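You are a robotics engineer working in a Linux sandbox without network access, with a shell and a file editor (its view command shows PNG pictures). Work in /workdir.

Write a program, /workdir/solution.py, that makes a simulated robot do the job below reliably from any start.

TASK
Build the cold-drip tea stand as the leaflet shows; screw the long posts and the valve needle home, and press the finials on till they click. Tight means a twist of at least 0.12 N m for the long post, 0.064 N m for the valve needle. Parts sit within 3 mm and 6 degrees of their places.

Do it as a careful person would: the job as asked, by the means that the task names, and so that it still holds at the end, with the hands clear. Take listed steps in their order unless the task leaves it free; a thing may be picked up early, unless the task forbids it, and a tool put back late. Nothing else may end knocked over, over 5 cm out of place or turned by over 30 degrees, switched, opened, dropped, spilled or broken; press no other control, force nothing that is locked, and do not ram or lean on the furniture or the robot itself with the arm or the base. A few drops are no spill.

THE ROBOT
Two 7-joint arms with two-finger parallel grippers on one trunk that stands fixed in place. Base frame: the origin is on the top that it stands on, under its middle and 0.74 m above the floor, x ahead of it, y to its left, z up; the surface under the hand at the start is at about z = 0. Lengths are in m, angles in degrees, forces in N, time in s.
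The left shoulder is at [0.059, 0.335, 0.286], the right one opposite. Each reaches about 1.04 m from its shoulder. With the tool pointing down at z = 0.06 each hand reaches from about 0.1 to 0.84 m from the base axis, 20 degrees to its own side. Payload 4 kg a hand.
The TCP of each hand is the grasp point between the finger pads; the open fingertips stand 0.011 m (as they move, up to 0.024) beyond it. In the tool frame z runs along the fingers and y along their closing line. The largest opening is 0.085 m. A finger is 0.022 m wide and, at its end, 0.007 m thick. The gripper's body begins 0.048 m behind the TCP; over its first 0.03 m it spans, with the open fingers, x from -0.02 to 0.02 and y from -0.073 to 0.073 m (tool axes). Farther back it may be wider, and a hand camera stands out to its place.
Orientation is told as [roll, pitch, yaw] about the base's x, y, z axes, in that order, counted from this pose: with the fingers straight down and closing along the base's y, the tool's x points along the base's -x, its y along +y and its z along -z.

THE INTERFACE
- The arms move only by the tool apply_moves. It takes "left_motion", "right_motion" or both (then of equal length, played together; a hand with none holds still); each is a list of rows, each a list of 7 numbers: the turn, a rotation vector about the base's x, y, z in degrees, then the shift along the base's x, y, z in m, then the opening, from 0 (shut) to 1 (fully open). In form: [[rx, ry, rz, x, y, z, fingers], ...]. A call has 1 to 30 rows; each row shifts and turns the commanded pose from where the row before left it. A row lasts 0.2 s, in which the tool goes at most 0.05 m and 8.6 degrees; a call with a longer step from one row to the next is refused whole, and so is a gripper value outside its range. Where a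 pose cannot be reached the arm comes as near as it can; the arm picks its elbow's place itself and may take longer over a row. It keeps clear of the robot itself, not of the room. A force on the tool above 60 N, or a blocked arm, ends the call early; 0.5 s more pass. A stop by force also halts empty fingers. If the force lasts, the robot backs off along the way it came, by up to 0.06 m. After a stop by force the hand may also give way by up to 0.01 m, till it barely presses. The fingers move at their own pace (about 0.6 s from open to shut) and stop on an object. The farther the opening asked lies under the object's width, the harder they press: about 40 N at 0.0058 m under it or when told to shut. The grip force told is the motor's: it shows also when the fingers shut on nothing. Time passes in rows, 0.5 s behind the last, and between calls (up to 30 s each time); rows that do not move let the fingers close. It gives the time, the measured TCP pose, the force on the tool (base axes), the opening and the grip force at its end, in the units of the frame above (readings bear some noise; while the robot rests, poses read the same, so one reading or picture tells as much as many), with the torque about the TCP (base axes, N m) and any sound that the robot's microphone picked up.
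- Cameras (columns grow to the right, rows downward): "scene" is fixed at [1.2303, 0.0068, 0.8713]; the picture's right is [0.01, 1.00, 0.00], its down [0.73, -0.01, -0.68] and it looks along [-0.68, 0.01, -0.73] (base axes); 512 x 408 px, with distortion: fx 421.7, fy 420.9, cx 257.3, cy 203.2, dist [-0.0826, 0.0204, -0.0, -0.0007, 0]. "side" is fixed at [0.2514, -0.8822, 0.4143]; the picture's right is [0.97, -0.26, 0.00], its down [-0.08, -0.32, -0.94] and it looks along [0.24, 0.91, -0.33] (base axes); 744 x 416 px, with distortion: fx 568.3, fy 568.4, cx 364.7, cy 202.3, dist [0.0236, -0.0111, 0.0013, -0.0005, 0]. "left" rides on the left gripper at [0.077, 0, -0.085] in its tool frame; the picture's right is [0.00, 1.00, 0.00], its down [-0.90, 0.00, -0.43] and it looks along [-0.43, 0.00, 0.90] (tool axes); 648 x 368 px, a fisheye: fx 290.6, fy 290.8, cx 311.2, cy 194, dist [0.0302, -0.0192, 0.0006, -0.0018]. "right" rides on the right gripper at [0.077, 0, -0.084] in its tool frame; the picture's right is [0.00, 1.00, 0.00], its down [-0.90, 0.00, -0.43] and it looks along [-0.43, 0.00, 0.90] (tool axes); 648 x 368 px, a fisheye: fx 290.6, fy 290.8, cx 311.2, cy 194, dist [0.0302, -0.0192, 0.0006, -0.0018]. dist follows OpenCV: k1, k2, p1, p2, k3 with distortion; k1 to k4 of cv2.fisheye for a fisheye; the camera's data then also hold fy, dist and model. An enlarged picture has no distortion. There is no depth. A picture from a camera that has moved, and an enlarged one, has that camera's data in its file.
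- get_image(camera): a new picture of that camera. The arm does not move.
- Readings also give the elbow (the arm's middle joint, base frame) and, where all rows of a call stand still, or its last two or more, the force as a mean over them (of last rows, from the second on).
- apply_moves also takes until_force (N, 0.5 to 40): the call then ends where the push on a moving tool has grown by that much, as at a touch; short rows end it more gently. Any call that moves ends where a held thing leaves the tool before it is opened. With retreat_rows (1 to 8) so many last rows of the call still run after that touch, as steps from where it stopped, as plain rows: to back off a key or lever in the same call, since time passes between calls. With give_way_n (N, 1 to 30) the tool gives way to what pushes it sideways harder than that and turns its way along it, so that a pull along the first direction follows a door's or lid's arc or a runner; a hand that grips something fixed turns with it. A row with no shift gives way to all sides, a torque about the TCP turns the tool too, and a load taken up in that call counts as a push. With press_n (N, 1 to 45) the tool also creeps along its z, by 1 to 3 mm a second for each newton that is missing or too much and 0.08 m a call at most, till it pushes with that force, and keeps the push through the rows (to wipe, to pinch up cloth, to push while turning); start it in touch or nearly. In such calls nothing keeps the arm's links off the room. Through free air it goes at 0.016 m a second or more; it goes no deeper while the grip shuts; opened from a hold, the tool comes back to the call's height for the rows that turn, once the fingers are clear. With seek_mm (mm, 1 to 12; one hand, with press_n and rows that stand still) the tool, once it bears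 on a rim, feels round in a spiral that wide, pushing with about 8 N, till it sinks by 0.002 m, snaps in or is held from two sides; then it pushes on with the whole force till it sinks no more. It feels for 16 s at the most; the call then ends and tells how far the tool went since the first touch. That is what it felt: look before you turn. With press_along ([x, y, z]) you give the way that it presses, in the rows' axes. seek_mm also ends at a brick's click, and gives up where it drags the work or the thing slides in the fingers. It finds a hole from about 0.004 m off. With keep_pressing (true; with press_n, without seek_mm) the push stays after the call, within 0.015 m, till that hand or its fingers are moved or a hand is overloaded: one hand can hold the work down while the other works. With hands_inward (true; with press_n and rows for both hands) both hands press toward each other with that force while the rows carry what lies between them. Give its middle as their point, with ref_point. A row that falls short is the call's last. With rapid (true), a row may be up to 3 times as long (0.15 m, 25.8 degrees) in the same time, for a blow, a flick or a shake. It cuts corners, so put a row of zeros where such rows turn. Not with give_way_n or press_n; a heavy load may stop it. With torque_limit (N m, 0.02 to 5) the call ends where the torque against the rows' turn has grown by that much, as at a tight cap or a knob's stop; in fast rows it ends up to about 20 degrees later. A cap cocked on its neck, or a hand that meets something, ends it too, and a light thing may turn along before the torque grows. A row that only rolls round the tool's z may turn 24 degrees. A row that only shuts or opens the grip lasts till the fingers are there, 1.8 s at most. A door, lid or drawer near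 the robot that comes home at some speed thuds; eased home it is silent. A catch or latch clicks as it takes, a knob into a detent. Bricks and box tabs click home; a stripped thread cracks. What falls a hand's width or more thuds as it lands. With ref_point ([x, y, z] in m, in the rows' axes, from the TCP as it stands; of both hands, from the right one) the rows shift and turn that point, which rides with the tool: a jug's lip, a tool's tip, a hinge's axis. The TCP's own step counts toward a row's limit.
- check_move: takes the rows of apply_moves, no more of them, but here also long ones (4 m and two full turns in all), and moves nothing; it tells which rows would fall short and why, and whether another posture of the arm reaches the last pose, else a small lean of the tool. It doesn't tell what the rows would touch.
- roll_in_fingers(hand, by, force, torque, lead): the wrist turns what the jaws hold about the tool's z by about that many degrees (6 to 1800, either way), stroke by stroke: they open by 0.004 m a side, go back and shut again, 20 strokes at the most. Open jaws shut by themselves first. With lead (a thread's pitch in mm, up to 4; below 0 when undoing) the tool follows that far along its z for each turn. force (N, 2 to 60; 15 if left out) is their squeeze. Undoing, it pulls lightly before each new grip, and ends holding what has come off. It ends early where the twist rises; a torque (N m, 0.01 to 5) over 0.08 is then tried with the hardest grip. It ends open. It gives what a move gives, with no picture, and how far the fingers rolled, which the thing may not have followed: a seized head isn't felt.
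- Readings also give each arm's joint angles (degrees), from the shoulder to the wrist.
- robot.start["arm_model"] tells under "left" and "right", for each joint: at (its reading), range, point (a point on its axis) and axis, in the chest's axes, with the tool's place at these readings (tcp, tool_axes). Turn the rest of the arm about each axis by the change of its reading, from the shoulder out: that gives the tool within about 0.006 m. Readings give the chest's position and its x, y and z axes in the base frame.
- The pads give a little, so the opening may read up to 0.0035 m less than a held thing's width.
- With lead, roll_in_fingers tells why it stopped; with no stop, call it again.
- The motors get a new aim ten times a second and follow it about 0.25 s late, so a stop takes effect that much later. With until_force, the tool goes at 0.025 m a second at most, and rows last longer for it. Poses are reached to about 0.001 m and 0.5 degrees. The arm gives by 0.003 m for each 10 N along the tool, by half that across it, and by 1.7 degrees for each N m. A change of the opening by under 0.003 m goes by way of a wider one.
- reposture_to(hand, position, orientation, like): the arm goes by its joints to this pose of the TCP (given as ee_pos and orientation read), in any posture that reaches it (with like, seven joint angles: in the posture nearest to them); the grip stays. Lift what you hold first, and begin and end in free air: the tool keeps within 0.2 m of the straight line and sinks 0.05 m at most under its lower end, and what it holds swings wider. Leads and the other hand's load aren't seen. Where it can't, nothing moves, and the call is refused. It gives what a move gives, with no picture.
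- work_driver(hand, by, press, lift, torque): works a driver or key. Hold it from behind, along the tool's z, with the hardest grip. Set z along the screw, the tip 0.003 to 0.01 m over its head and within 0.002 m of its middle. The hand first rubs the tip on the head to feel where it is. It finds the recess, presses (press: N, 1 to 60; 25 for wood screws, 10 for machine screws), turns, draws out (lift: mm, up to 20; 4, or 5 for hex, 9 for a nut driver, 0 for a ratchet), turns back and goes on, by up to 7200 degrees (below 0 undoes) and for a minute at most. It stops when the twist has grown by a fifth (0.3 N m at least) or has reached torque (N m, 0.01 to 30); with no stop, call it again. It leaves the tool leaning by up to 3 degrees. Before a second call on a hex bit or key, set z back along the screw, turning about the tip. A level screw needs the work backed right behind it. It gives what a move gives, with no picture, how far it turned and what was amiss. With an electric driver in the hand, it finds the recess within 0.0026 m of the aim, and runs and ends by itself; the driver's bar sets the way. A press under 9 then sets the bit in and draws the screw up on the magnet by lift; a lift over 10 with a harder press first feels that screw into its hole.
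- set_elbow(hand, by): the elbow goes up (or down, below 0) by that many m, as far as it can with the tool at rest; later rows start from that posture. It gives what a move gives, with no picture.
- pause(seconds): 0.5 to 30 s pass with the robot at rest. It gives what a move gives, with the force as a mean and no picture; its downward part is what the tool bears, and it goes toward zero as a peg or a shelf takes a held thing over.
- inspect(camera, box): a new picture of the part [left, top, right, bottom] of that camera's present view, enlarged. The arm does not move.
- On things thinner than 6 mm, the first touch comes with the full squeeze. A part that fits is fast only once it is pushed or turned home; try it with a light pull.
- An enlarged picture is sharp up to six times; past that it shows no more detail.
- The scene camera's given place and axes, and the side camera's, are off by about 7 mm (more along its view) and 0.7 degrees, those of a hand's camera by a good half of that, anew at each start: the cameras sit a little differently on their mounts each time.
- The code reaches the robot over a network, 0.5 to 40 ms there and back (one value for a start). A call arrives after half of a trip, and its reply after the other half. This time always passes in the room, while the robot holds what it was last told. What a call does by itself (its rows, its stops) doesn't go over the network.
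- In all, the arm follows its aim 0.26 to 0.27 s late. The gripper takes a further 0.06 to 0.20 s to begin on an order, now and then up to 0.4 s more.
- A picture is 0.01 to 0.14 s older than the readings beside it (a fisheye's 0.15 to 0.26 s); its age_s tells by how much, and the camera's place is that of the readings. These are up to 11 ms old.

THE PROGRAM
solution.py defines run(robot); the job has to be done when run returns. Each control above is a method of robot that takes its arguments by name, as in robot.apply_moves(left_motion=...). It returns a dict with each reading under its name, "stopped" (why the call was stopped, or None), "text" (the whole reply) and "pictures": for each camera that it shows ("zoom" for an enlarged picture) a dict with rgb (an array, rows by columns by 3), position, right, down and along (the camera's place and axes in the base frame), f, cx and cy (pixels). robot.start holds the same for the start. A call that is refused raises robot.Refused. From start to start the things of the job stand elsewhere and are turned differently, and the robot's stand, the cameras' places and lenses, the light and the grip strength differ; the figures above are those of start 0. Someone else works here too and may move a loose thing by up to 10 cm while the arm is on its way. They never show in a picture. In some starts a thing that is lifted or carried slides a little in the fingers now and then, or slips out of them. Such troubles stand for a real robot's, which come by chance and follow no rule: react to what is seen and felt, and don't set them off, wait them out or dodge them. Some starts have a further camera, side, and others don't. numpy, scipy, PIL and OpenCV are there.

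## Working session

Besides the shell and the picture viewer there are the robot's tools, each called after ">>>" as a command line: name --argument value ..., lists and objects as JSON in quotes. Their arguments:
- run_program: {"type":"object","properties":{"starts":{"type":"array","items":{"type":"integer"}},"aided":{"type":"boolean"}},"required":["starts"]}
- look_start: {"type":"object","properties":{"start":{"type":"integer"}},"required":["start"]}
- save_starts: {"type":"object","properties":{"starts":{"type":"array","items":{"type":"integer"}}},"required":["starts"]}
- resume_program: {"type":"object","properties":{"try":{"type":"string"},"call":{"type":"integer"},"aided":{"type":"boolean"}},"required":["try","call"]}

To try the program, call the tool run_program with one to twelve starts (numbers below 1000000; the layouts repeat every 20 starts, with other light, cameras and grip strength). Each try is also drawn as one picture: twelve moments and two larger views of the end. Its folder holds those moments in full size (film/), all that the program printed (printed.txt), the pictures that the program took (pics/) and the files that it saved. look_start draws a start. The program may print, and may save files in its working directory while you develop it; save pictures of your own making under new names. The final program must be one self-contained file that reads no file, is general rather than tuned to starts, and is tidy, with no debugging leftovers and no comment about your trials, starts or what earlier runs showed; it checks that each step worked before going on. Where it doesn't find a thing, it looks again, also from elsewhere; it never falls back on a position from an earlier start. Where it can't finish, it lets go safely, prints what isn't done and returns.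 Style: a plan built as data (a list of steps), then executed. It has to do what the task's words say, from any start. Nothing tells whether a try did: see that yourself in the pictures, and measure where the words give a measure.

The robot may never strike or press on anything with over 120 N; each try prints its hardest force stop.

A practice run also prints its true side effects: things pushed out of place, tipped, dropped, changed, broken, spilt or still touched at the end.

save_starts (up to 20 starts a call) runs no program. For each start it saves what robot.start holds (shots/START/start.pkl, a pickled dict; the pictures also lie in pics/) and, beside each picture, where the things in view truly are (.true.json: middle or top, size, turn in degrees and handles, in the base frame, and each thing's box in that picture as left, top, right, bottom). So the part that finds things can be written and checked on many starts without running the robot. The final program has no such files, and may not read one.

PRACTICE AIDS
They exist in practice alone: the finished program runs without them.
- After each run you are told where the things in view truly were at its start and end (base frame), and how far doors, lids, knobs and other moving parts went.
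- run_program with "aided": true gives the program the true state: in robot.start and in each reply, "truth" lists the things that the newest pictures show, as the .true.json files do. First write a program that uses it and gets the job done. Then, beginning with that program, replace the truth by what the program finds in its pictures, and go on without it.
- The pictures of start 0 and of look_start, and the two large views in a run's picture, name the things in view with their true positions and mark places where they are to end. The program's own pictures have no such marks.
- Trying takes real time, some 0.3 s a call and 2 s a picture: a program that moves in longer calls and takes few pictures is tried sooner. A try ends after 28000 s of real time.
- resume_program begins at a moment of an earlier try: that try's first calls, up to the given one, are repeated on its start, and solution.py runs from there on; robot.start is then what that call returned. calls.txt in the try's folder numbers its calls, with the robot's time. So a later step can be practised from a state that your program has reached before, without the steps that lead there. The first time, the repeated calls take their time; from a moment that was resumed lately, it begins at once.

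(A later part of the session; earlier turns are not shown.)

>>> run_program --starts '[240,241,243,248,250,252,254,256,257,264,267,271]' --aided true

```text
start 240: the program ran to its end; ended at 1235 s after 694 calls; force stops 0; side effects: none; picture: runs/024_start240/film.png
truly, at the start (base frame, m): stand plinth middle [0.484, 0.053, 0.024], turned 45.0 degrees; cork coaster middle [0.803, 0.095, 0.016], turned 104.0 degrees; white beaker middle [0.549, -0.103, 0.042], turned 164.0 degrees; stand shelf middle [0.371, -0.18, 0.025], turned 45.0 degrees; short post middle [0.173, -0.102, 0.054], turned 109.0 degrees; stand shelf middle [0.433, -0.243, 0.025], turned 45.0 degrees; short post middle [0.419, 0.131, 0.054], turned 158.0 degrees; green dripper middle [0.555, 0.209, 0.035], turned 45.0 degrees; leaf strainer middle [0.795, 0.308, 0.023], turned 106.0 degrees; red spreader middle [0.673, 0.055, 0.022], turned -132.0 degrees; water tank middle [0.658, 0.209, 0.048], turned -144.0 degrees; tank lid middle [0.724, 0.386, 0.008], turned 56.0 degrees; long post middle [0.202, -0.131, 0.07], turned 45.0 degrees; brass finial middle [0.132, -0.158, 0.01], turned 173.0 degrees; long post middle [0.251, -0.081, 0.07], turned 45.0 degrees; brass finial middle [0.256, -0.181, 0.02], turned -144.0 degrees
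truly, at the end (base frame, m): stand plinth middle [0.485, 0.054, 0.024], turned 45.0 degrees; cork coaster middle [0.485, 0.053, 0.032], turned 154.0 degrees; white beaker middle [0.485, 0.053, 0.07], turned -179.0 degrees; stand shelf middle [0.485, 0.054, 0.131], turned 45.0 degrees; short post middle [0.538, 0.107, 0.18], turned 102.0 degrees; stand shelf middle [0.485, 0.053, 0.211], turned 45.0 degrees; short post middle [0.432, 0.0, 0.18], turned 163.0 degrees; green dripper middle [0.486, 0.054, 0.137], turned 49.0 degrees; leaf strainer middle [0.487, 0.055, 0.149], turned 78.0 degrees; red spreader middle [0.486, 0.054, 0.177], turned -136.0 degrees; water tank middle [0.486, 0.053, 0.245], turned -132.0 degrees; tank lid middle [0.486, 0.053, 0.284], turned 21.0 degrees; long post middle [0.538, 0.107, 0.086], turned 48.0 degrees; brass finial middle [0.432, 0.0, 0.226], turned 170.0 degrees; long post middle [0.432, 0.0, 0.086], turned 40.0 degrees; brass finial middle [0.538, 0.107, 0.226], turned -145.0 degrees
[77] long post: it was let fall
[486] needle: it was let fall
[589] lid: the fingers did not close on it
[642] lid: it was let fall
[692] The stand is built.
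clock 1235 calls 694 cpu 97 mem 189

start 241: the program ran to its end; ended at 2272 s after 1522 calls; force stops 0; side effects: none; picture: runs/024_start241/film.png
truly, at the start (base frame, m): stand plinth middle [0.484, 0.053, 0.024], turned 45.0 degrees; cork coaster middle [0.634, -0.042, 0.016], turned 113.0 degrees; white beaker middle [0.583, -0.11, 0.042], turned -121.0 degrees; stand shelf middle [0.371, -0.18, 0.025], turned 45.0 degrees; short post middle [0.124, -0.12, 0.044], turned 170.0 degrees; stand shelf middle [0.433, -0.243, 0.025], turned 45.0 degrees; short post middle [0.379, 0.172, 0.03], turned -136.0 degrees; green dripper middle [0.719, 0.09, 0.035], turned 171.0 degrees; leaf strainer middle [0.585, 0.37, 0.023], turned 146.0 degrees; red spreader middle [0.674, 0.291, 0.022], turned 86.0 degrees; water tank middle [0.794, 0.166, 0.048], turned 114.0 degrees; tank lid middle [0.821, 0.288, 0.008], turned -52.0 degrees; long post middle [0.202, -0.131, 0.07], turned 45.0 degrees; brass finial middle [0.272, -0.334, 0.011], turned 137.0 degrees; long post middle [0.251, -0.081, 0.07], turned 45.0 degrees; brass finial middle [0.552, -0.182, 0.02], turned -115.0 degrees
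truly, at the end (base frame, m): stand plinth middle [0.486, 0.052, 0.024], turned 45.0 degrees; cork coaster middle [0.485, 0.052, 0.032], turned 100.0 degrees; white beaker middle [0.485, 0.052, 0.07], turned -83.0 degrees; stand shelf middle [0.371, -0.18, 0.025], turned 45.0 degrees; short post middle [0.539, 0.105, 0.18], turned 151.0 degrees; stand shelf middle [0.485, 0.052, 0.131], turned 45.0 degrees; short post middle [0.379, 0.172, 0.03], turned -136.0 degrees; green dripper middle [0.486, 0.05, 0.137], turned 161.0 degrees; leaf strainer middle [0.486, 0.051, 0.149], turned 151.0 degrees; red spreader middle [0.487, 0.051, 0.177], turned 91.0 degrees; water tank middle [0.794, 0.166, 0.048], turned 114.0 degrees; tank lid middle [0.821, 0.288, 0.008], turned -52.0 degrees; long post middle [0.433, -0.001, 0.086], turned 56.0 degrees; brass finial middle [0.272, -0.334, 0.011], turned 137.0 degrees; long post middle [0.539, 0.105, 0.086], turned 39.0 degrees; brass finial middle [0.552, -0.183, 0.02], turned -115.0 degrees
[473] short post: it is not to be seen
[652] short post: it is not to be seen
[835] short post: it is not to be seen
[1007] short post: it is not to be seen
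[1177] short post: it is not to be seen
[1348] short post: it is not to be seen
[1520] short post: it is not to be seen
[1520] Not done: short post, shelf, finial, finial, tank, needle, lid
clock 2272 calls 1522 cpu 345 mem 226

start 243: the program ran to its end; ended at 1438 s after 813 calls; force stops 0; side effects: none; picture: runs/024_start243/film.png
truly, at the start (base frame, m): stand plinth middle [0.403, 0.027, 0.024], turned 36.0 degrees; cork coaster middle [0.742, 0.151, 0.016], turned 135.0 degrees; white beaker middle [0.48, -0.08, 0.042], turned -165.0 degrees; stand shelf middle [0.371, -0.18, 0.025], turned 45.0 degrees; short post middle [0.158, -0.076, 0.044], turned 111.0 degrees; stand shelf middle [0.433, -0.243, 0.025], turned 45.0 degrees; short post middle [0.626, -0.139, 0.044], turned 169.0 degrees; green dripper middle [0.815, 0.281, 0.029], turned -152.0 degrees; leaf strainer middle [0.577, 0.358, 0.023], turned 9.0 degrees; red spreader middle [0.687, 0.262, 0.022], turned 30.0 degrees; water tank middle [0.82, 0.105, 0.048], turned -162.0 degrees; tank lid middle [0.769, 0.354, 0.008], turned 24.0 degrees; long post middle [0.202, -0.131, 0.07], turned 45.0 degrees; brass finial middle [0.272, -0.17, 0.02], turned 81.0 degrees; long post middle [0.251, -0.081, 0.07], turned 45.0 degrees; brass finial middle [0.511, -0.011, 0.02], turned 59.0 degrees
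truly, at the end (base frame, m): stand plinth middle [0.403, 0.026, 0.024], turned 36.0 degrees; cork coaster middle [0.403, 0.027, 0.032], turned -81.0 degrees; white beaker middle [0.403, 0.027, 0.07], turned -161.0 degrees; stand shelf middle [0.422, 0.044, 0.131], turned 44.0 degrees; short post middle [0.158, -0.076, 0.044], turned 111.0 degrees; stand shelf middle [0.433, -0.243, 0.025], turned 45.0 degrees; short post middle [0.626, -0.139, 0.044], turned 169.0 degrees; green dripper middle [0.815, 0.281, 0.029], turned -152.0 degrees; leaf strainer middle [0.577, 0.358, 0.023], turned 9.0 degrees; red spreader middle [0.687, 0.262, 0.022], turned 31.0 degrees; water tank middle [0.82, 0.105, 0.048], turned -162.0 degrees; tank lid middle [0.769, 0.354, 0.008], turned 24.0 degrees; long post middle [0.343, -0.017, 0.086], turned 51.0 degrees; brass finial middle [0.272, -0.17, 0.02], turned 81.0 degrees; long post middle [0.464, 0.07, 0.086], turned 47.0 degrees; brass finial middle [0.511, -0.011, 0.02], turned 59.0 degrees
[226] shelf: it was let fall
[330] shelf: it does not sit in its place
[423] shelf: it does not sit in its place
[518] shelf: it does not sit in its place
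[610] shelf: it does not sit in its place
[713] shelf: it does not sit in its place
[810] shelf: it does not sit in its place
[810] Not done: shelf, dripper, strainer, spreader, short post, short post, shelf, finial, finial, tank, needle, lid
clock 1438 calls 813 cpu 330 mem 225

start 248: the program ran to its end; ended at 1618 s after 954 calls; force stops 0; side effects: none; picture: runs/024_start248/film.png
truly, at the start (base frame, m): stand plinth middle [0.489, 0.104, 0.024], turned -95.0 degrees; cork coaster middle [0.636, 0.087, 0.016], turned -12.0 degrees; white beaker middle [0.649, 0.005, 0.042], turned 109.0 degrees; stand shelf middle [0.54, -0.165, 0.025], turned 90.0 degrees; short post middle [0.345, -0.191, 0.054], turned 161.0 degrees; stand shelf middle [0.628, -0.165, 0.025], turned 90.0 degrees; short post middle [0.46, -0.048, 0.054], turned -53.0 degrees; green dripper middle [0.391, 0.278, 0.035], turned 4.0 degrees; leaf strainer middle [0.466, 0.437, 0.033], turned 72.0 degrees; red spreader middle [0.309, 0.353, 0.012], turned -9.0 degrees; water tank middle [0.515, 0.276, 0.048], turned 86.0 degrees; tank lid middle [0.654, 0.239, 0.018], turned 116.0 degrees; long post middle [0.385, -0.25, 0.07], turned 90.0 degrees; brass finial middle [0.367, 0.048, 0.02], turned 152.0 degrees; long post middle [0.385, -0.18, 0.07], turned 90.0 degrees; brass finial middle [0.321, -0.276, 0.014], turned 71.0 degrees
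truly, at the end (base frame, m): stand plinth middle [0.49, 0.104, 0.024], turned -95.0 degrees; cork coaster middle [0.49, 0.104, 0.032], turned -28.0 degrees; white beaker middle [0.49, 0.104, 0.07], turned 126.0 degrees; stand shelf middle [0.49, 0.103, 0.211], turned -95.0 degrees; short post middle [0.497, 0.179, 0.18], turned 157.0 degrees; stand shelf middle [0.489, 0.104, 0.131], turned -95.0 degrees; short post middle [0.484, 0.029, 0.18], turned -54.0 degrees; green dripper middle [0.49, 0.105, 0.137], turned 74.0 degrees; leaf strainer middle [0.489, 0.105, 0.149], turned 25.0 degrees; red spreader middle [0.489, 0.104, 0.177], turned 13.0 degrees; water tank middle [0.49, 0.102, 0.245], turned 85.0 degrees; tank lid middle [0.489, 0.102, 0.284], turned 110.0 degrees; long post middle [0.484, 0.029, 0.086], turned 131.0 degrees; brass finial middle [0.497, 0.179, 0.226], turned 146.0 degrees; long post middle [0.496, 0.179, 0.086], turned 90.0 degrees; brass finial middle [0.484, 0.029, 0.227], turned 160.0 degrees
[131] long post: it was let fall
[213] long post: it does not sit in its place
[407] dripper: it was let fall
[549] spreader: it was let fall
[801] needle: it was let fall
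[951] The stand is built.
clock 1618 calls 954 cpu 181 mem 225

start 250: the program ran to its end; ended at 1471 s after 927 calls; force stops 0; side effects: none; picture: runs/024_start250/film.png
truly, at the start (base frame, m): stand plinth middle [0.484, 0.053, 0.024], turned 45.0 degrees; cork coaster middle [0.74, 0.11, 0.016], turned -78.0 degrees; white beaker middle [0.605, -0.118, 0.042], turned -162.0 degrees; stand shelf middle [0.371, -0.18, 0.025], turned 45.0 degrees; short post middle [0.129, -0.197, 0.011], turned -42.0 degrees; stand shelf middle [0.433, -0.243, 0.025], turned 45.0 degrees; short post middle [0.477, 0.177, 0.054], turned 28.0 degrees; green dripper middle [0.565, 0.346, 0.025], turned 110.0 degrees; leaf strainer middle [0.653, -0.038, 0.033], turned -85.0 degrees; red spreader middle [0.68, 0.36, 0.022], turned 130.0 degrees; water tank middle [0.687, 0.258, 0.048], turned -96.0 degrees; tank lid middle [0.777, 0.332, 0.008], turned 101.0 degrees; long post middle [0.202, -0.131, 0.07], turned 45.0 degrees; brass finial middle [0.405, -0.066, 0.02], turned -131.0 degrees; long post middle [0.251, -0.081, 0.07], turned 45.0 degrees; brass finial middle [0.578, 0.001, 0.02], turned 111.0 degrees
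truly, at the end (base frame, m): stand plinth middle [0.484, 0.053, 0.024], turned 45.0 degrees; cork coaster middle [0.527, 0.049, 0.041], turned -75.0 degrees; white beaker middle [0.477, 0.051, 0.065], turned -175.0 degrees; stand shelf middle [0.371, -0.18, 0.025], turned 45.0 degrees; short post middle [0.129, -0.197, 0.011], turned -42.0 degrees; stand shelf middle [0.433, -0.243, 0.025], turned 45.0 degrees; short post middle [0.477, 0.177, 0.054], turned 28.0 degrees; green dripper middle [0.565, 0.346, 0.025], turned 110.0 degrees; leaf strainer middle [0.653, -0.038, 0.033], turned -85.0 degrees; red spreader middle [0.68, 0.36, 0.022], turned 130.0 degrees; water tank middle [0.687, 0.258, 0.048], turned -96.0 degrees; tank lid middle [0.777, 0.332, 0.008], turned 101.0 degrees; long post middle [0.431, 0.0, 0.086], turned 43.0 degrees; brass finial middle [0.405, -0.066, 0.02], turned -131.0 degrees; long post middle [0.537, 0.106, 0.086], turned 46.0 degrees; brass finial middle [0.578, 0.001, 0.02], turned 111.0 degrees
[191] coaster: it slipped out of the fingers
[234] coaster: it slipped out of the fingers
[363] beaker: it does not sit in its place
[457] beaker: it does not sit in its place
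[549] beaker: it does not sit in its place
[643] beaker: it does not sit in its place
[736] beaker: it does not sit in its place
[830] beaker: it does not sit in its place
[923] beaker: it does not sit in its place
[923] Not done: beaker, shelf, dripper, strainer, spreader, short post, short post, shelf, finial, finial, tank, needle, lid
clock 1471 calls 927 cpu 258 mem 225

start 252: the program ran to its end; ended at 1089 s after 707 calls; force stops 0; side effects: none; picture: runs/024_start252/film.png
truly, at the start (base frame, m): stand plinth middle [0.455, 0.03, 0.024], turned 90.0 degrees; cork coaster middle [0.562, 0.084, 0.016], turned -155.0 degrees; white beaker middle [0.674, -0.071, 0.042], turned 164.0 degrees; stand shelf middle [0.54, -0.215, 0.025], turned 90.0 degrees; short post middle [0.338, -0.281, 0.054], turned -100.0 degrees; stand shelf middle [0.628, -0.215, 0.025], turned 90.0 degrees; short post middle [0.689, -0.171, 0.044], turned 137.0 degrees; green dripper middle [0.302, 0.376, 0.025], turned -99.0 degrees; leaf strainer middle [0.64, 0.193, 0.033], turned -104.0 degrees; red spreader middle [0.416, 0.186, 0.022], turned -80.0 degrees; water tank middle [0.534, 0.444, 0.038], turned 61.0 degrees; tank lid middle [0.389, 0.322, 0.018], turned -61.0 degrees; long post middle [0.385, -0.3, 0.07], turned 90.0 degrees; brass finial middle [0.687, -0.285, 0.01], turned -49.0 degrees; long post middle [0.385, -0.23, 0.07], turned 90.0 degrees; brass finial middle [0.444, -0.315, 0.02], turned -144.0 degrees
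truly, at the end (base frame, m): stand plinth middle [0.455, 0.031, 0.024], turned 90.0 degrees; cork coaster middle [0.456, 0.031, 0.032], turned -124.0 degrees; white beaker middle [0.462, 0.036, 0.07], turned 120.0 degrees; stand shelf middle [0.54, -0.215, 0.025], turned 90.0 degrees; short post middle [0.338, -0.281, 0.054], turned -100.0 degrees; stand shelf middle [0.628, -0.215, 0.025], turned 90.0 degrees; short post middle [0.689, -0.171, 0.044], turned 137.0 degrees; green dripper middle [0.302, 0.376, 0.025], turned -99.0 degrees; leaf strainer middle [0.64, 0.193, 0.033], turned -104.0 degrees; red spreader middle [0.416, 0.186, 0.022], turned -80.0 degrees; water tank middle [0.534, 0.444, 0.038], turned 61.0 degrees; tank lid middle [0.389, 0.322, 0.018], turned -61.0 degrees; long post middle [0.455, -0.044, 0.086], turned 100.0 degrees; brass finial middle [0.687, -0.285, 0.01], turned -49.0 degrees; long post middle [0.455, 0.106, 0.086], turned 93.0 degrees; brass finial middle [0.444, -0.315, 0.02], turned -144.0 degrees
[205] beaker: it was let fall
[288] beaker: it does not sit in its place
[372] beaker: it does not sit in its place
[455] beaker: it does not sit in its place
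[538] beaker: it does not sit in its place
[621] beaker: it does not sit in its place
[705] beaker: it does not sit in its place
[705] Not done: beaker, shelf, dripper, strainer, spreader, short post, short post, shelf, finial, finial, tank, needle, lid
clock 1089 calls 707 cpu 163 mem 225

start 254: the program ran to its end; ended at 831 s after 578 calls; force stops 0; side effects: none; picture: runs/024_start254/film.png
truly, at the start (base frame, m): stand plinth middle [0.477, 0.032, 0.024], turned -143.0 degrees; cork coaster middle [0.704, 0.006, 0.016], turned 143.0 degrees; white beaker middle [0.615, 0.133, 0.042], turned 120.0 degrees; stand shelf middle [0.371, -0.18, 0.025], turned 45.0 degrees; short post middle [0.141, -0.079, 0.044], turned 87.0 degrees; stand shelf middle [0.433, -0.243, 0.025], turned 45.0 degrees; short post middle [0.496, -0.274, 0.044], turned -173.0 degrees; green dripper middle [0.733, 0.28, 0.035], turned -145.0 degrees; leaf strainer middle [0.783, 0.096, 0.033], turned 123.0 degrees; red spreader middle [0.647, 0.354, 0.022], turned 42.0 degrees; water tank middle [0.554, 0.256, 0.048], turned 56.0 degrees; tank lid middle [0.859, 0.179, 0.018], turned 98.0 degrees; long post middle [0.202, -0.131, 0.07], turned 45.0 degrees; brass finial middle [0.221, -0.056, 0.02], turned 30.0 degrees; long post middle [0.251, -0.081, 0.07], turned 45.0 degrees; brass finial middle [0.42, 0.154, 0.02], turned -47.0 degrees
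truly, at the end (base frame, m): stand plinth middle [0.477, 0.032, 0.024], turned -143.0 degrees; cork coaster middle [0.704, 0.006, 0.016], turned 143.0 degrees; white beaker middle [0.615, 0.133, 0.042], turned 120.0 degrees; stand shelf middle [0.371, -0.18, 0.025], turned 45.0 degrees; short post middle [0.141, -0.079, 0.044], turned 87.0 degrees; stand shelf middle [0.433, -0.243, 0.025], turned 45.0 degrees; short post middle [0.496, -0.274, 0.044], turned -173.0 degrees; green dripper middle [0.733, 0.28, 0.035], turned -145.0 degrees; leaf strainer middle [0.783, 0.096, 0.033], turned 123.0 degrees; red spreader middle [0.647, 0.354, 0.022], turned 42.0 degrees; water tank middle [0.554, 0.256, 0.048], turned 56.0 degrees; tank lid middle [0.859, 0.179, 0.018], turned 98.0 degrees; long post middle [0.202, -0.131, 0.07], turned 45.0 degrees; brass finial middle [0.221, -0.056, 0.02], turned 30.0 degrees; long post middle [0.399, 0.024, 0.086], turned 52.0 degrees; brass finial middle [0.42, 0.154, 0.02], turned -47.0 degrees
[76] long post: it was let fall
[160] long post: it does not sit in its place
[243] long post: it does not sit in its place
[326] long post: it does not sit in its place
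[409] long post: it does not sit in its place
[493] long post: it does not sit in its place
[576] long post: it does not sit in its place
[576] Not done: long post, long post, coaster, beaker, shelf, dripper, strainer, spreader, short post, short post, shelf, finial, finial, tank, needle, lid
clock 831 calls 578 cpu 201 mem 225

start 256: the program ran to its end; ended at 2053 s after 1193 calls; force stops 0; side effects: none; picture: runs/024_start256/film.png
truly, at the start (base frame, m): stand plinth middle [0.494, 0.061, 0.024], turned 45.0 degrees; cork coaster middle [0.625, -0.018, 0.016], turned -37.0 degrees; white beaker middle [0.568, -0.131, 0.042], turned -85.0 degrees; stand shelf middle [0.38, -0.171, 0.025], turned 45.0 degrees; short post middle [0.163, -0.17, 0.044], turned 132.0 degrees; stand shelf middle [0.442, -0.234, 0.025], turned 45.0 degrees; short post middle [0.275, -0.15, 0.054], turned 51.0 degrees; green dripper middle [0.551, 0.222, 0.035], turned -2.0 degrees; leaf strainer middle [0.634, 0.344, 0.033], turned -140.0 degrees; red spreader middle [0.862, 0.163, 0.022], turned -40.0 degrees; water tank middle [0.705, 0.301, 0.048], turned -65.0 degrees; tank lid middle [0.807, 0.064, 0.018], turned -175.0 degrees; long post middle [0.21, -0.121, 0.07], turned 45.0 degrees; brass finial middle [0.258, -0.01, 0.02], turned 41.0 degrees; long post middle [0.26, -0.072, 0.07], turned 45.0 degrees; brass finial middle [0.348, 0.053, 0.02], turned -30.0 degrees
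truly, at the end (base frame, m): stand plinth middle [0.492, 0.059, 0.024], turned 44.0 degrees; cork coaster middle [0.491, 0.06, 0.032], turned -104.0 degrees; white beaker middle [0.491, 0.06, 0.07], turned 60.0 degrees; stand shelf middle [0.38, -0.171, 0.025], turned 45.0 degrees; short post middle [0.163, -0.17, 0.044], turned 132.0 degrees; stand shelf middle [0.491, 0.059, 0.131], turned 44.0 degrees; short post middle [0.275, -0.15, 0.054], turned 51.0 degrees; green dripper middle [0.491, 0.059, 0.137], turned 3.0 degrees; leaf strainer middle [0.443, -0.078, 0.042], turned -105.0 degrees; red spreader middle [0.862, 0.163, 0.022], turned -40.0 degrees; water tank middle [0.705, 0.301, 0.048], turned -65.0 degrees; tank lid middle [0.807, 0.064, 0.018], turned -175.0 degrees; long post middle [0.438, 0.007, 0.086], turned 33.0 degrees; brass finial middle [0.258, -0.01, 0.02], turned 41.0 degrees; long post middle [0.546, 0.111, 0.086], turned 49.0 degrees; brass finial middle [0.348, 0.053, 0.02], turned -30.0 degrees
[140] long post: it was let fall
[247] beaker: it was let fall
[329] beaker: it does not sit in its place
[413] beaker: it does not sit in its place
[509] strainer: it was let fall
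[622] strainer: it does not sit in its place
[736] strainer: it does not sit in its place
[849] strainer: it does not sit in its place
[963] strainer: it does not sit in its place
[1076] strainer: it does not sit in its place
[1190] strainer: it does not sit in its place
[1190] Not done: strainer, spreader, short post, short post, shelf, finial, finial, tank, needle, lid
clock 2053 calls 1193 cpu 503 mem 226

start 257: the program ran to its end; ended at 1149 s after 663 calls; force stops 0; side effects: none; picture: runs/024_start257/film.png
truly, at the start (base frame, m): stand plinth middle [0.484, 0.053, 0.024], turned 45.0 degrees; cork coaster middle [0.678, 0.045, 0.016], turned 114.0 degrees; white beaker middle [0.599, 0.237, 0.042], turned 53.0 degrees; stand shelf middle [0.371, -0.18, 0.025], turned 45.0 degrees; short post middle [0.387, 0.118, 0.054], turned -172.0 degrees; stand shelf middle [0.433, -0.243, 0.025], turned 45.0 degrees; short post middle [0.388, -0.067, 0.054], turned -84.0 degrees; green dripper middle [0.556, 0.364, 0.025], turned 159.0 degrees; leaf strainer middle [0.625, -0.04, 0.033], turned -142.0 degrees; red spreader middle [0.779, 0.344, 0.012], turned -24.0 degrees; water tank middle [0.475, 0.182, 0.048], turned 45.0 degrees; tank lid middle [0.824, 0.284, 0.008], turned -43.0 degrees; long post middle [0.202, -0.131, 0.07], turned 45.0 degrees; brass finial middle [0.32, 0.019, 0.02], turned 122.0 degrees; long post middle [0.251, -0.081, 0.07], turned 45.0 degrees; brass finial middle [0.275, -0.054, 0.02], turned -55.0 degrees
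truly, at the end (base frame, m): stand plinth middle [0.485, 0.052, 0.024], turned 45.0 degrees; cork coaster middle [0.486, 0.053, 0.032], turned 135.0 degrees; white beaker middle [0.486, 0.052, 0.07], turned 67.0 degrees; stand shelf middle [0.485, 0.051, 0.131], turned 45.0 degrees; short post middle [0.538, 0.105, 0.18], turned 177.0 degrees; stand shelf middle [0.485, 0.052, 0.211], turned 44.0 degrees; short post middle [0.432, -0.001, 0.18], turned -91.0 degrees; green dripper middle [0.487, 0.051, 0.137], turned 64.0 degrees; leaf strainer middle [0.486, 0.051, 0.149], turned -148.0 degrees; red spreader middle [0.486, 0.052, 0.177], turned -21.0 degrees; water tank middle [0.486, 0.052, 0.245], turned 30.0 degrees; tank lid middle [0.486, 0.051, 0.284], turned -43.0 degrees; long post middle [0.432, -0.001, 0.086], turned 56.0 degrees; brass finial middle [0.432, -0.001, 0.226], turned 129.0 degrees; long post middle [0.538, 0.105, 0.086], turned 49.0 degrees; brass finial middle [0.538, 0.105, 0.226], turned -48.0 degrees
[187] coaster: the fingers did not close on it
[293] dripper: it was let fall
[607] lid: it was let fall
[661] The stand is built.
clock 1149 calls 663 cpu 88 mem 189

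start 264: the program ran to its end; ended at 1330 s after 747 calls; force stops 0; side effects: none; picture: runs/024_start264/film.png
truly, at the start (base frame, m): stand plinth middle [0.505, 0.127, 0.024], turned -144.0 degrees; cork coaster middle [0.716, 0.256, 0.016], turned -57.0 degrees; white beaker middle [0.59, 0.008, 0.042], turned -111.0 degrees; stand shelf middle [0.371, -0.18, 0.025], turned 45.0 degrees; short post middle [0.149, -0.207, 0.011], turned -45.0 degrees; stand shelf middle [0.433, -0.243, 0.025], turned 45.0 degrees; short post middle [0.581, -0.178, 0.044], turned 67.0 degrees; green dripper middle [0.769, 0.358, 0.025], turned -17.0 degrees; leaf strainer middle [0.663, 0.053, 0.033], turned -142.0 degrees; red spreader middle [0.576, 0.37, 0.012], turned -91.0 degrees; water tank middle [0.807, 0.151, 0.048], turned 1.0 degrees; tank lid middle [0.689, -0.064, 0.016], turned 74.0 degrees; long post middle [0.202, -0.131, 0.07], turned 45.0 degrees; brass finial middle [0.171, -0.051, 0.01], turned 37.0 degrees; long post middle [0.251, -0.081, 0.07], turned 45.0 degrees; brass finial middle [0.142, -0.103, 0.01], turned 161.0 degrees
truly, at the end (base frame, m): stand plinth middle [0.506, 0.127, 0.024], turned -144.0 degrees; cork coaster middle [0.507, 0.127, 0.032], turned -59.0 degrees; white beaker middle [0.506, 0.127, 0.07], turned -82.0 degrees; stand shelf middle [0.506, 0.127, 0.131], turned 35.0 degrees; short post middle [0.445, 0.083, 0.18], turned -56.0 degrees; stand shelf middle [0.507, 0.127, 0.211], turned 36.0 degrees; short post middle [0.567, 0.171, 0.18], turned 69.0 degrees; green dripper middle [0.506, 0.127, 0.137], turned -21.0 degrees; leaf strainer middle [0.506, 0.128, 0.149], turned -150.0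 degrees; red spreader middle [0.507, 0.129, 0.177], turned -91.0 degrees; water tank middle [0.507, 0.125, 0.245], turned -1.0 degrees; tank lid middle [0.506, 0.125, 0.284], turned 110.0 degrees; long post middle [0.445, 0.083, 0.086], turned 55.0 degrees; brass finial middle [0.445, 0.083, 0.226], turned 42.0 degrees; long post middle [0.567, 0.171, 0.086], turned 58.0 degrees; brass finial middle [0.567, 0.171, 0.226], turned 134.0 degrees
[450] finial: it was let fall
[558] needle: it was let fall
[620] needle: the stand was not seen in its place
[696] lid: it was let fall
[745] The stand is built.
clock 1330 calls 747 cpu 155 mem 371

start 267: the program ran to its end; ended at 1488 s after 846 calls; force stops 0; side effects: none; picture: runs/024_start267/film.png
truly, at the start (base frame, m): stand plinth middle [0.702, 0.019, 0.024], turned 41.0 degrees; cork coaster middle [0.585, -0.161, 0.016], turned 134.0 degrees; white beaker middle [0.42, 0.086, 0.042], turned -15.0 degrees; stand shelf middle [0.371, -0.18, 0.025], turned 45.0 degrees; short post middle [0.583, 0.068, 0.054], turned 100.0 degrees; stand shelf middle [0.433, -0.243, 0.025], turned 45.0 degrees; short post middle [0.375, -0.045, 0.054], turned 117.0 degrees; green dripper middle [0.624, 0.402, 0.025], turned -161.0 degrees; leaf strainer middle [0.75, 0.365, 0.023], turned -108.0 degrees; red spreader middle [0.592, 0.237, 0.022], turned 20.0 degrees; water tank middle [0.669, 0.197, 0.048], turned 126.0 degrees; tank lid middle [0.831, 0.258, 0.014], turned -161.0 degrees; long post middle [0.202, -0.131, 0.07], turned 45.0 degrees; brass finial middle [0.121, -0.173, 0.01], turned -88.0 degrees; long post middle [0.251, -0.081, 0.07], turned 45.0 degrees; brass finial middle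 [0.109, -0.109, 0.01], turned 34.0 degrees
truly, at the end (base frame, m): stand plinth middle [0.571, 0.047, 0.024], turned 42.0 degrees; cork coaster middle [0.571, 0.047, 0.032], turned 176.0 degrees; white beaker middle [0.571, 0.046, 0.07], turned -20.0 degrees; stand shelf middle [0.571, 0.047, 0.131], turned 42.0 degrees; short post middle [0.627, 0.097, 0.18], turned 120.0 degrees; stand shelf middle [0.571, 0.047, 0.211], turned 42.0 degrees; short post middle [0.515, -0.003, 0.18], turned 109.0 degrees; green dripper middle [0.57, 0.047, 0.137], turned -173.0 degrees; leaf strainer middle [0.569, 0.046, 0.149], turned -122.0 degrees; red spreader middle [0.569, 0.046, 0.177], turned 14.0 degrees; water tank middle [0.57, 0.047, 0.245], turned 105.0 degrees; tank lid middle [0.831, 0.258, 0.014], turned -161.0 degrees; long post middle [0.515, -0.003, 0.086], turned -174.0 degrees; brass finial middle [0.627, 0.097, 0.226], turned -88.0 degrees; long post middle [0.627, 0.097, 0.086], turned 51.0 degrees; brass finial middle [0.515, -0.003, 0.226], turned 41.0 degrees
[159] long post: it was let fall
[370] spreader: the fingers did not close on it
[441] short post: it was let fall
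[538] shelf: it was let fall
[636] finial: it was let fall
[715] needle: it was let fall
[748] needle: no hand can take it
[769] needle: the fingers did not close on it
[817] needle: the fingers met something
[820] needle: no hand can take it
[833] needle: no hand can take it
[846] needle: no hand can take it
[846] Not done: needle, lid
clock 1488 calls 846 cpu 199 mem 188

start 271: the program ran to its end; ended at 1757 s after 1058 calls; force stops 0; side effects: none; picture: runs/024_start271/film.png
truly, at the start (base frame, m): stand plinth middle [0.484, 0.053, 0.024], turned 45.0 degrees; cork coaster middle [0.598, 0.008, 0.016], turned -142.0 degrees; white beaker middle [0.736, -0.029, 0.038], turned -148.0 degrees; stand shelf middle [0.371, -0.18, 0.025], turned 45.0 degrees; short post middle [0.392, -0.065, 0.054], turned 7.0 degrees; stand shelf middle [0.433, -0.243, 0.025], turned 45.0 degrees; short post middle [0.533, -0.069, 0.054], turned -78.0 degrees; green dripper middle [0.555, 0.209, 0.035], turned 45.0 degrees; leaf strainer middle [0.684, 0.339, 0.033], turned -7.0 degrees; red spreader middle [0.815, 0.057, 0.017], turned 73.0 degrees; water tank middle [0.668, 0.068, 0.048], turned 59.0 degrees; tank lid middle [0.858, 0.139, 0.018], turned -99.0 degrees; long post middle [0.202, -0.131, 0.07], turned 45.0 degrees; brass finial middle [0.125, -0.079, 0.01], turned 132.0 degrees; long post middle [0.251, -0.081, 0.07], turned 45.0 degrees; brass finial middle [0.307, -0.168, 0.02], turned -138.0 degrees
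truly, at the end (base frame, m): stand plinth middle [0.486, 0.054, 0.024], turned 45.0 degrees; cork coaster middle [0.486, 0.054, 0.032], turned -148.0 degrees; white beaker middle [0.486, 0.054, 0.07], turned -165.0 degrees; stand shelf middle [0.371, -0.18, 0.025], turned 45.0 degrees; short post middle [0.392, -0.065, 0.054], turned 7.0 degrees; stand shelf middle [0.486, 0.053, 0.131], turned 45.0 degrees; short post middle [0.533, -0.069, 0.054], turned -78.0 degrees; green dripper middle [0.446, 0.217, 0.036], turned 45.0 degrees; leaf strainer middle [0.685, 0.339, 0.033], turned -7.0 degrees; red spreader middle [0.815, 0.057, 0.017], turned 73.0 degrees; water tank middle [0.668, 0.068, 0.048], turned 59.0 degrees; tank lid middle [0.858, 0.139, 0.018], turned -99.0 degrees; long post middle [0.432, 0.001, 0.086], turned 27.0 degrees; brass finial middle [0.125, -0.079, 0.01], turned 132.0 degrees; long post middle [0.539, 0.107, 0.086], turned 46.0 degrees; brass finial middle [0.307, -0.168, 0.02], turned -138.0 degrees
[141] long post: it was let fall
[321] dripper: it was let fall
[442] dripper: it does not sit in its place
[565] dripper: it does not sit in its place
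[687] dripper: it does not sit in its place
[810] dripper: it does not sit in its place
[932] dripper: it does not sit in its place
[1055] dripper: it does not sit in its place
[1055] Not done: dripper, strainer, spreader, short post, short post, shelf, finial, finial, tank, needle, lid
clock 1757 calls 1058 cpu 314 mem 226
```

```bash
cd /workdir && cat lg.sh; grep -n "short post" runs/024_start241/log.txt | cut -c1-230 | head -40
```

```text
#!/bin/bash
# lg.sh run from to
awk -v a=${2:-0} -v b=${3:-99999} '{n=substr($0,2,4)+0} n>=a && n<=b' runs/$1/log.txt | grep -v 'joints allow a turn about the tool.s z of": \[[-0-9., ]*\]} \["[a-z]* joints allow[^"]*"\]$' | grep -v '> park\|< park\|< pick\|< fetch\|< carry \|< measure_load\|< measure_stand' | sed -e 's/  */ /g' -e 's/stopped in row//; s/: the force on the tool changed by as much as was.*//; s/ cpu0\.[0-9]//; s/ z=(-\?0.000,-\?0.000,1.000)//g' | cut -c1-${W:-190}
44:[  46   59.2]       > study short post(359.7,192.3,12.9 z=(0.715,-0.699,-0.027) h134.4)s0.28
53:[  56   89.1]             found short post(359.7,192.3,12.9 z=(0.715,-0.699,-0.027) h134.4)s0.00 tilt92
54:[  56   89.1]             truth short post [-11.8  10.1  18.3] yaw -136.0 tilt 61 z [-0.001, 0.061]
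69:[  77  120.2]       > study short post(405.6,144.3,9.6 z=(-0.622,0.610,0.491) h135.0)s0.49
77:[  86  131.8]             found short post(405.6,144.3,9.6 z=(-0.622,0.610,0.491) h135.0)s0.00 tilt61
78:[  86  131.8]             truth short post [ 0.4  1.1 -1. ] yaw -136.0 tilt 61 z [-0.001, 0.061]
92:[ 106  153.6]       > study short post(405.6,145.6,9.4 z=(-0.622,0.606,0.496) h134.6)s0.46
101:[ 116  184.8]             found short post(406.1,144.8,9.9 z=(-0.629,0.617,0.473) h134.5)s0.69 tilt62
102:[ 116  184.8]             truth short post [ 0.3  0.4 -0.5] yaw -136.0 tilt 61 z [-0.001, 0.061]
113:[ 116  184.8]         short post(123.5,-120.3,0.0 z=(0.000,0.000,1.000) h-0.1)s0.65 tilt0
114:[ 116  184.8]         short post(406.1,144.8,9.9 z=(-0.629,0.617,0.473) h134.5)s0.69 tilt62
622:[ 364  667.0] > carry_out short post@75,126
624:[ 364  667.0]     < choose_grasp [short post(123.5,-120.3,0.0 z=(0.000,0.000,1.000) h-0.1)s0.65] list7 list24 0.025 = [left,short post(123.5,-120.3,0.0 z=(0.000,0.000,1.000) h-0.1)s0.65,Grasp(t0 o40 held(0.0,0.0,58.2 z=(0.000,
625:[ 364  667.0]     > pick left short post(123.5,-120.3,0.0 z=(0.000,0.000,1.000) h-0.1)s0.65 Grasp(t0 o40 held(0.0,0.0,58.2 z=(0.000,0.000,-1.000) h180.0))
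629:[ 367  671.6]       < confirm left short post(123.5,-120.3,0.0 z=(0.000,0.000,1.000) h-0.1)s0.65 = True cpu0.1
630:[ 367  671.6]             truth short post [0.8 0.1 0.5] yaw 170.0 tilt 0 z [0.0, 0.087]
643:[ 374  684.7]             truth short post [0.7 0.7 0.6] yaw 152.0 tilt 0 z [0.163, 0.25]
667:[ 384  698.7]         truth short post [0.3 0.4 0.5] yaw 151.0 tilt 0 z [0.136, 0.223]
669:[ 384  698.7] > carry_out short post@-75,126
671:[ 384  698.7]     > study short post(406.1,144.8,9.9 z=(-0.629,0.617,0.473) h134.5)s0.69
680:[ 394  713.2]           found short post(406.1,144.8,9.9 z=(-0.629,0.617,0.473) h134.5)s0.00 tilt62
681:[ 394  713.2]           truth short post [ 0.3  0.4 -0.5] yaw -136.0 tilt 61 z [-0.001, 0.061]
696:[ 414  737.8]       > study short post(358.7,192.0,13.8 z=(0.692,-0.720,-0.041) h130.8)s0.26
704:[ 423  751.0]             found short post(358.7,192.0,13.8 z=(0.692,-0.720,-0.041) h130.8)s0.00 tilt92
705:[ 423  751.0]             truth short post [-9.8 11.3 18. ] yaw -136.0 tilt 61 z [-0.001, 0.061]
719:[ 443  777.2]       > study short post(368.7,198.0,12.2 z=(0.546,-0.838,-0.019) h123.7)s0.21
727:[ 452  790.0]             found short post(368.7,198.0,12.2 z=(0.546,-0.838,-0.019) h123.7)s0.00 tilt91
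728:[ 452  790.0]             truth short post [-13.4  10.4  18.6] yaw -136.0 tilt 61 z [-0.001, 0.061]
745:[ 473  815.6]         short post(368.7,198.0,12.2 z=(0.546,-0.838,-0.019) h123.7)s0.00 tilt91
752:[ 473  815.6]   SAY short post: it is not to be seen
768:[ 493  842.5]       > study short post(402.9,146.7,5.8 z=(-0.461,0.248,0.852) h149.7)s0.26
777:[ 503  858.6]             found short post(402.9,146.7,5.8 z=(-0.461,0.248,0.852) h149.7)s0.00 tilt32
778:[ 503  858.6]             truth short post [ -3.8  14.5 -12.8] yaw -136.0 tilt 61 z [-0.001, 0.061]
792:[ 523  882.9]       > study short post(404.3,148.4,5.4 z=(-0.418,0.277,0.865) h150.0)s0.22
801:[ 533  900.3]             found short post(404.3,148.4,5.4 z=(-0.418,0.277,0.865) h150.0)s0.00 tilt30
802:[ 533  900.3]             truth short post [ -7.1  11.6 -13. ] yaw -136.0 tilt 61 z [-0.001, 0.061]
819:[ 554  927.0]         short post(404.3,148.4,5.4 z=(-0.418,0.277,0.865) h150.0)s0.00 tilt30
839:[ 574  955.2]       > study short post(403.1,147.2,5.8 z=(-0.454,0.262,0.851) h149.8)s0.25
847:[ 583  968.3]             found short post(403.1,147.2,5.8 z=(-0.454,0.262,0.851) h149.8)s0.00 tilt32
848:[ 583  968.3]             truth short post [ -4.3  13.3 -12.8] yaw -136.0 tilt 61 z [-0.001, 0.061]
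```

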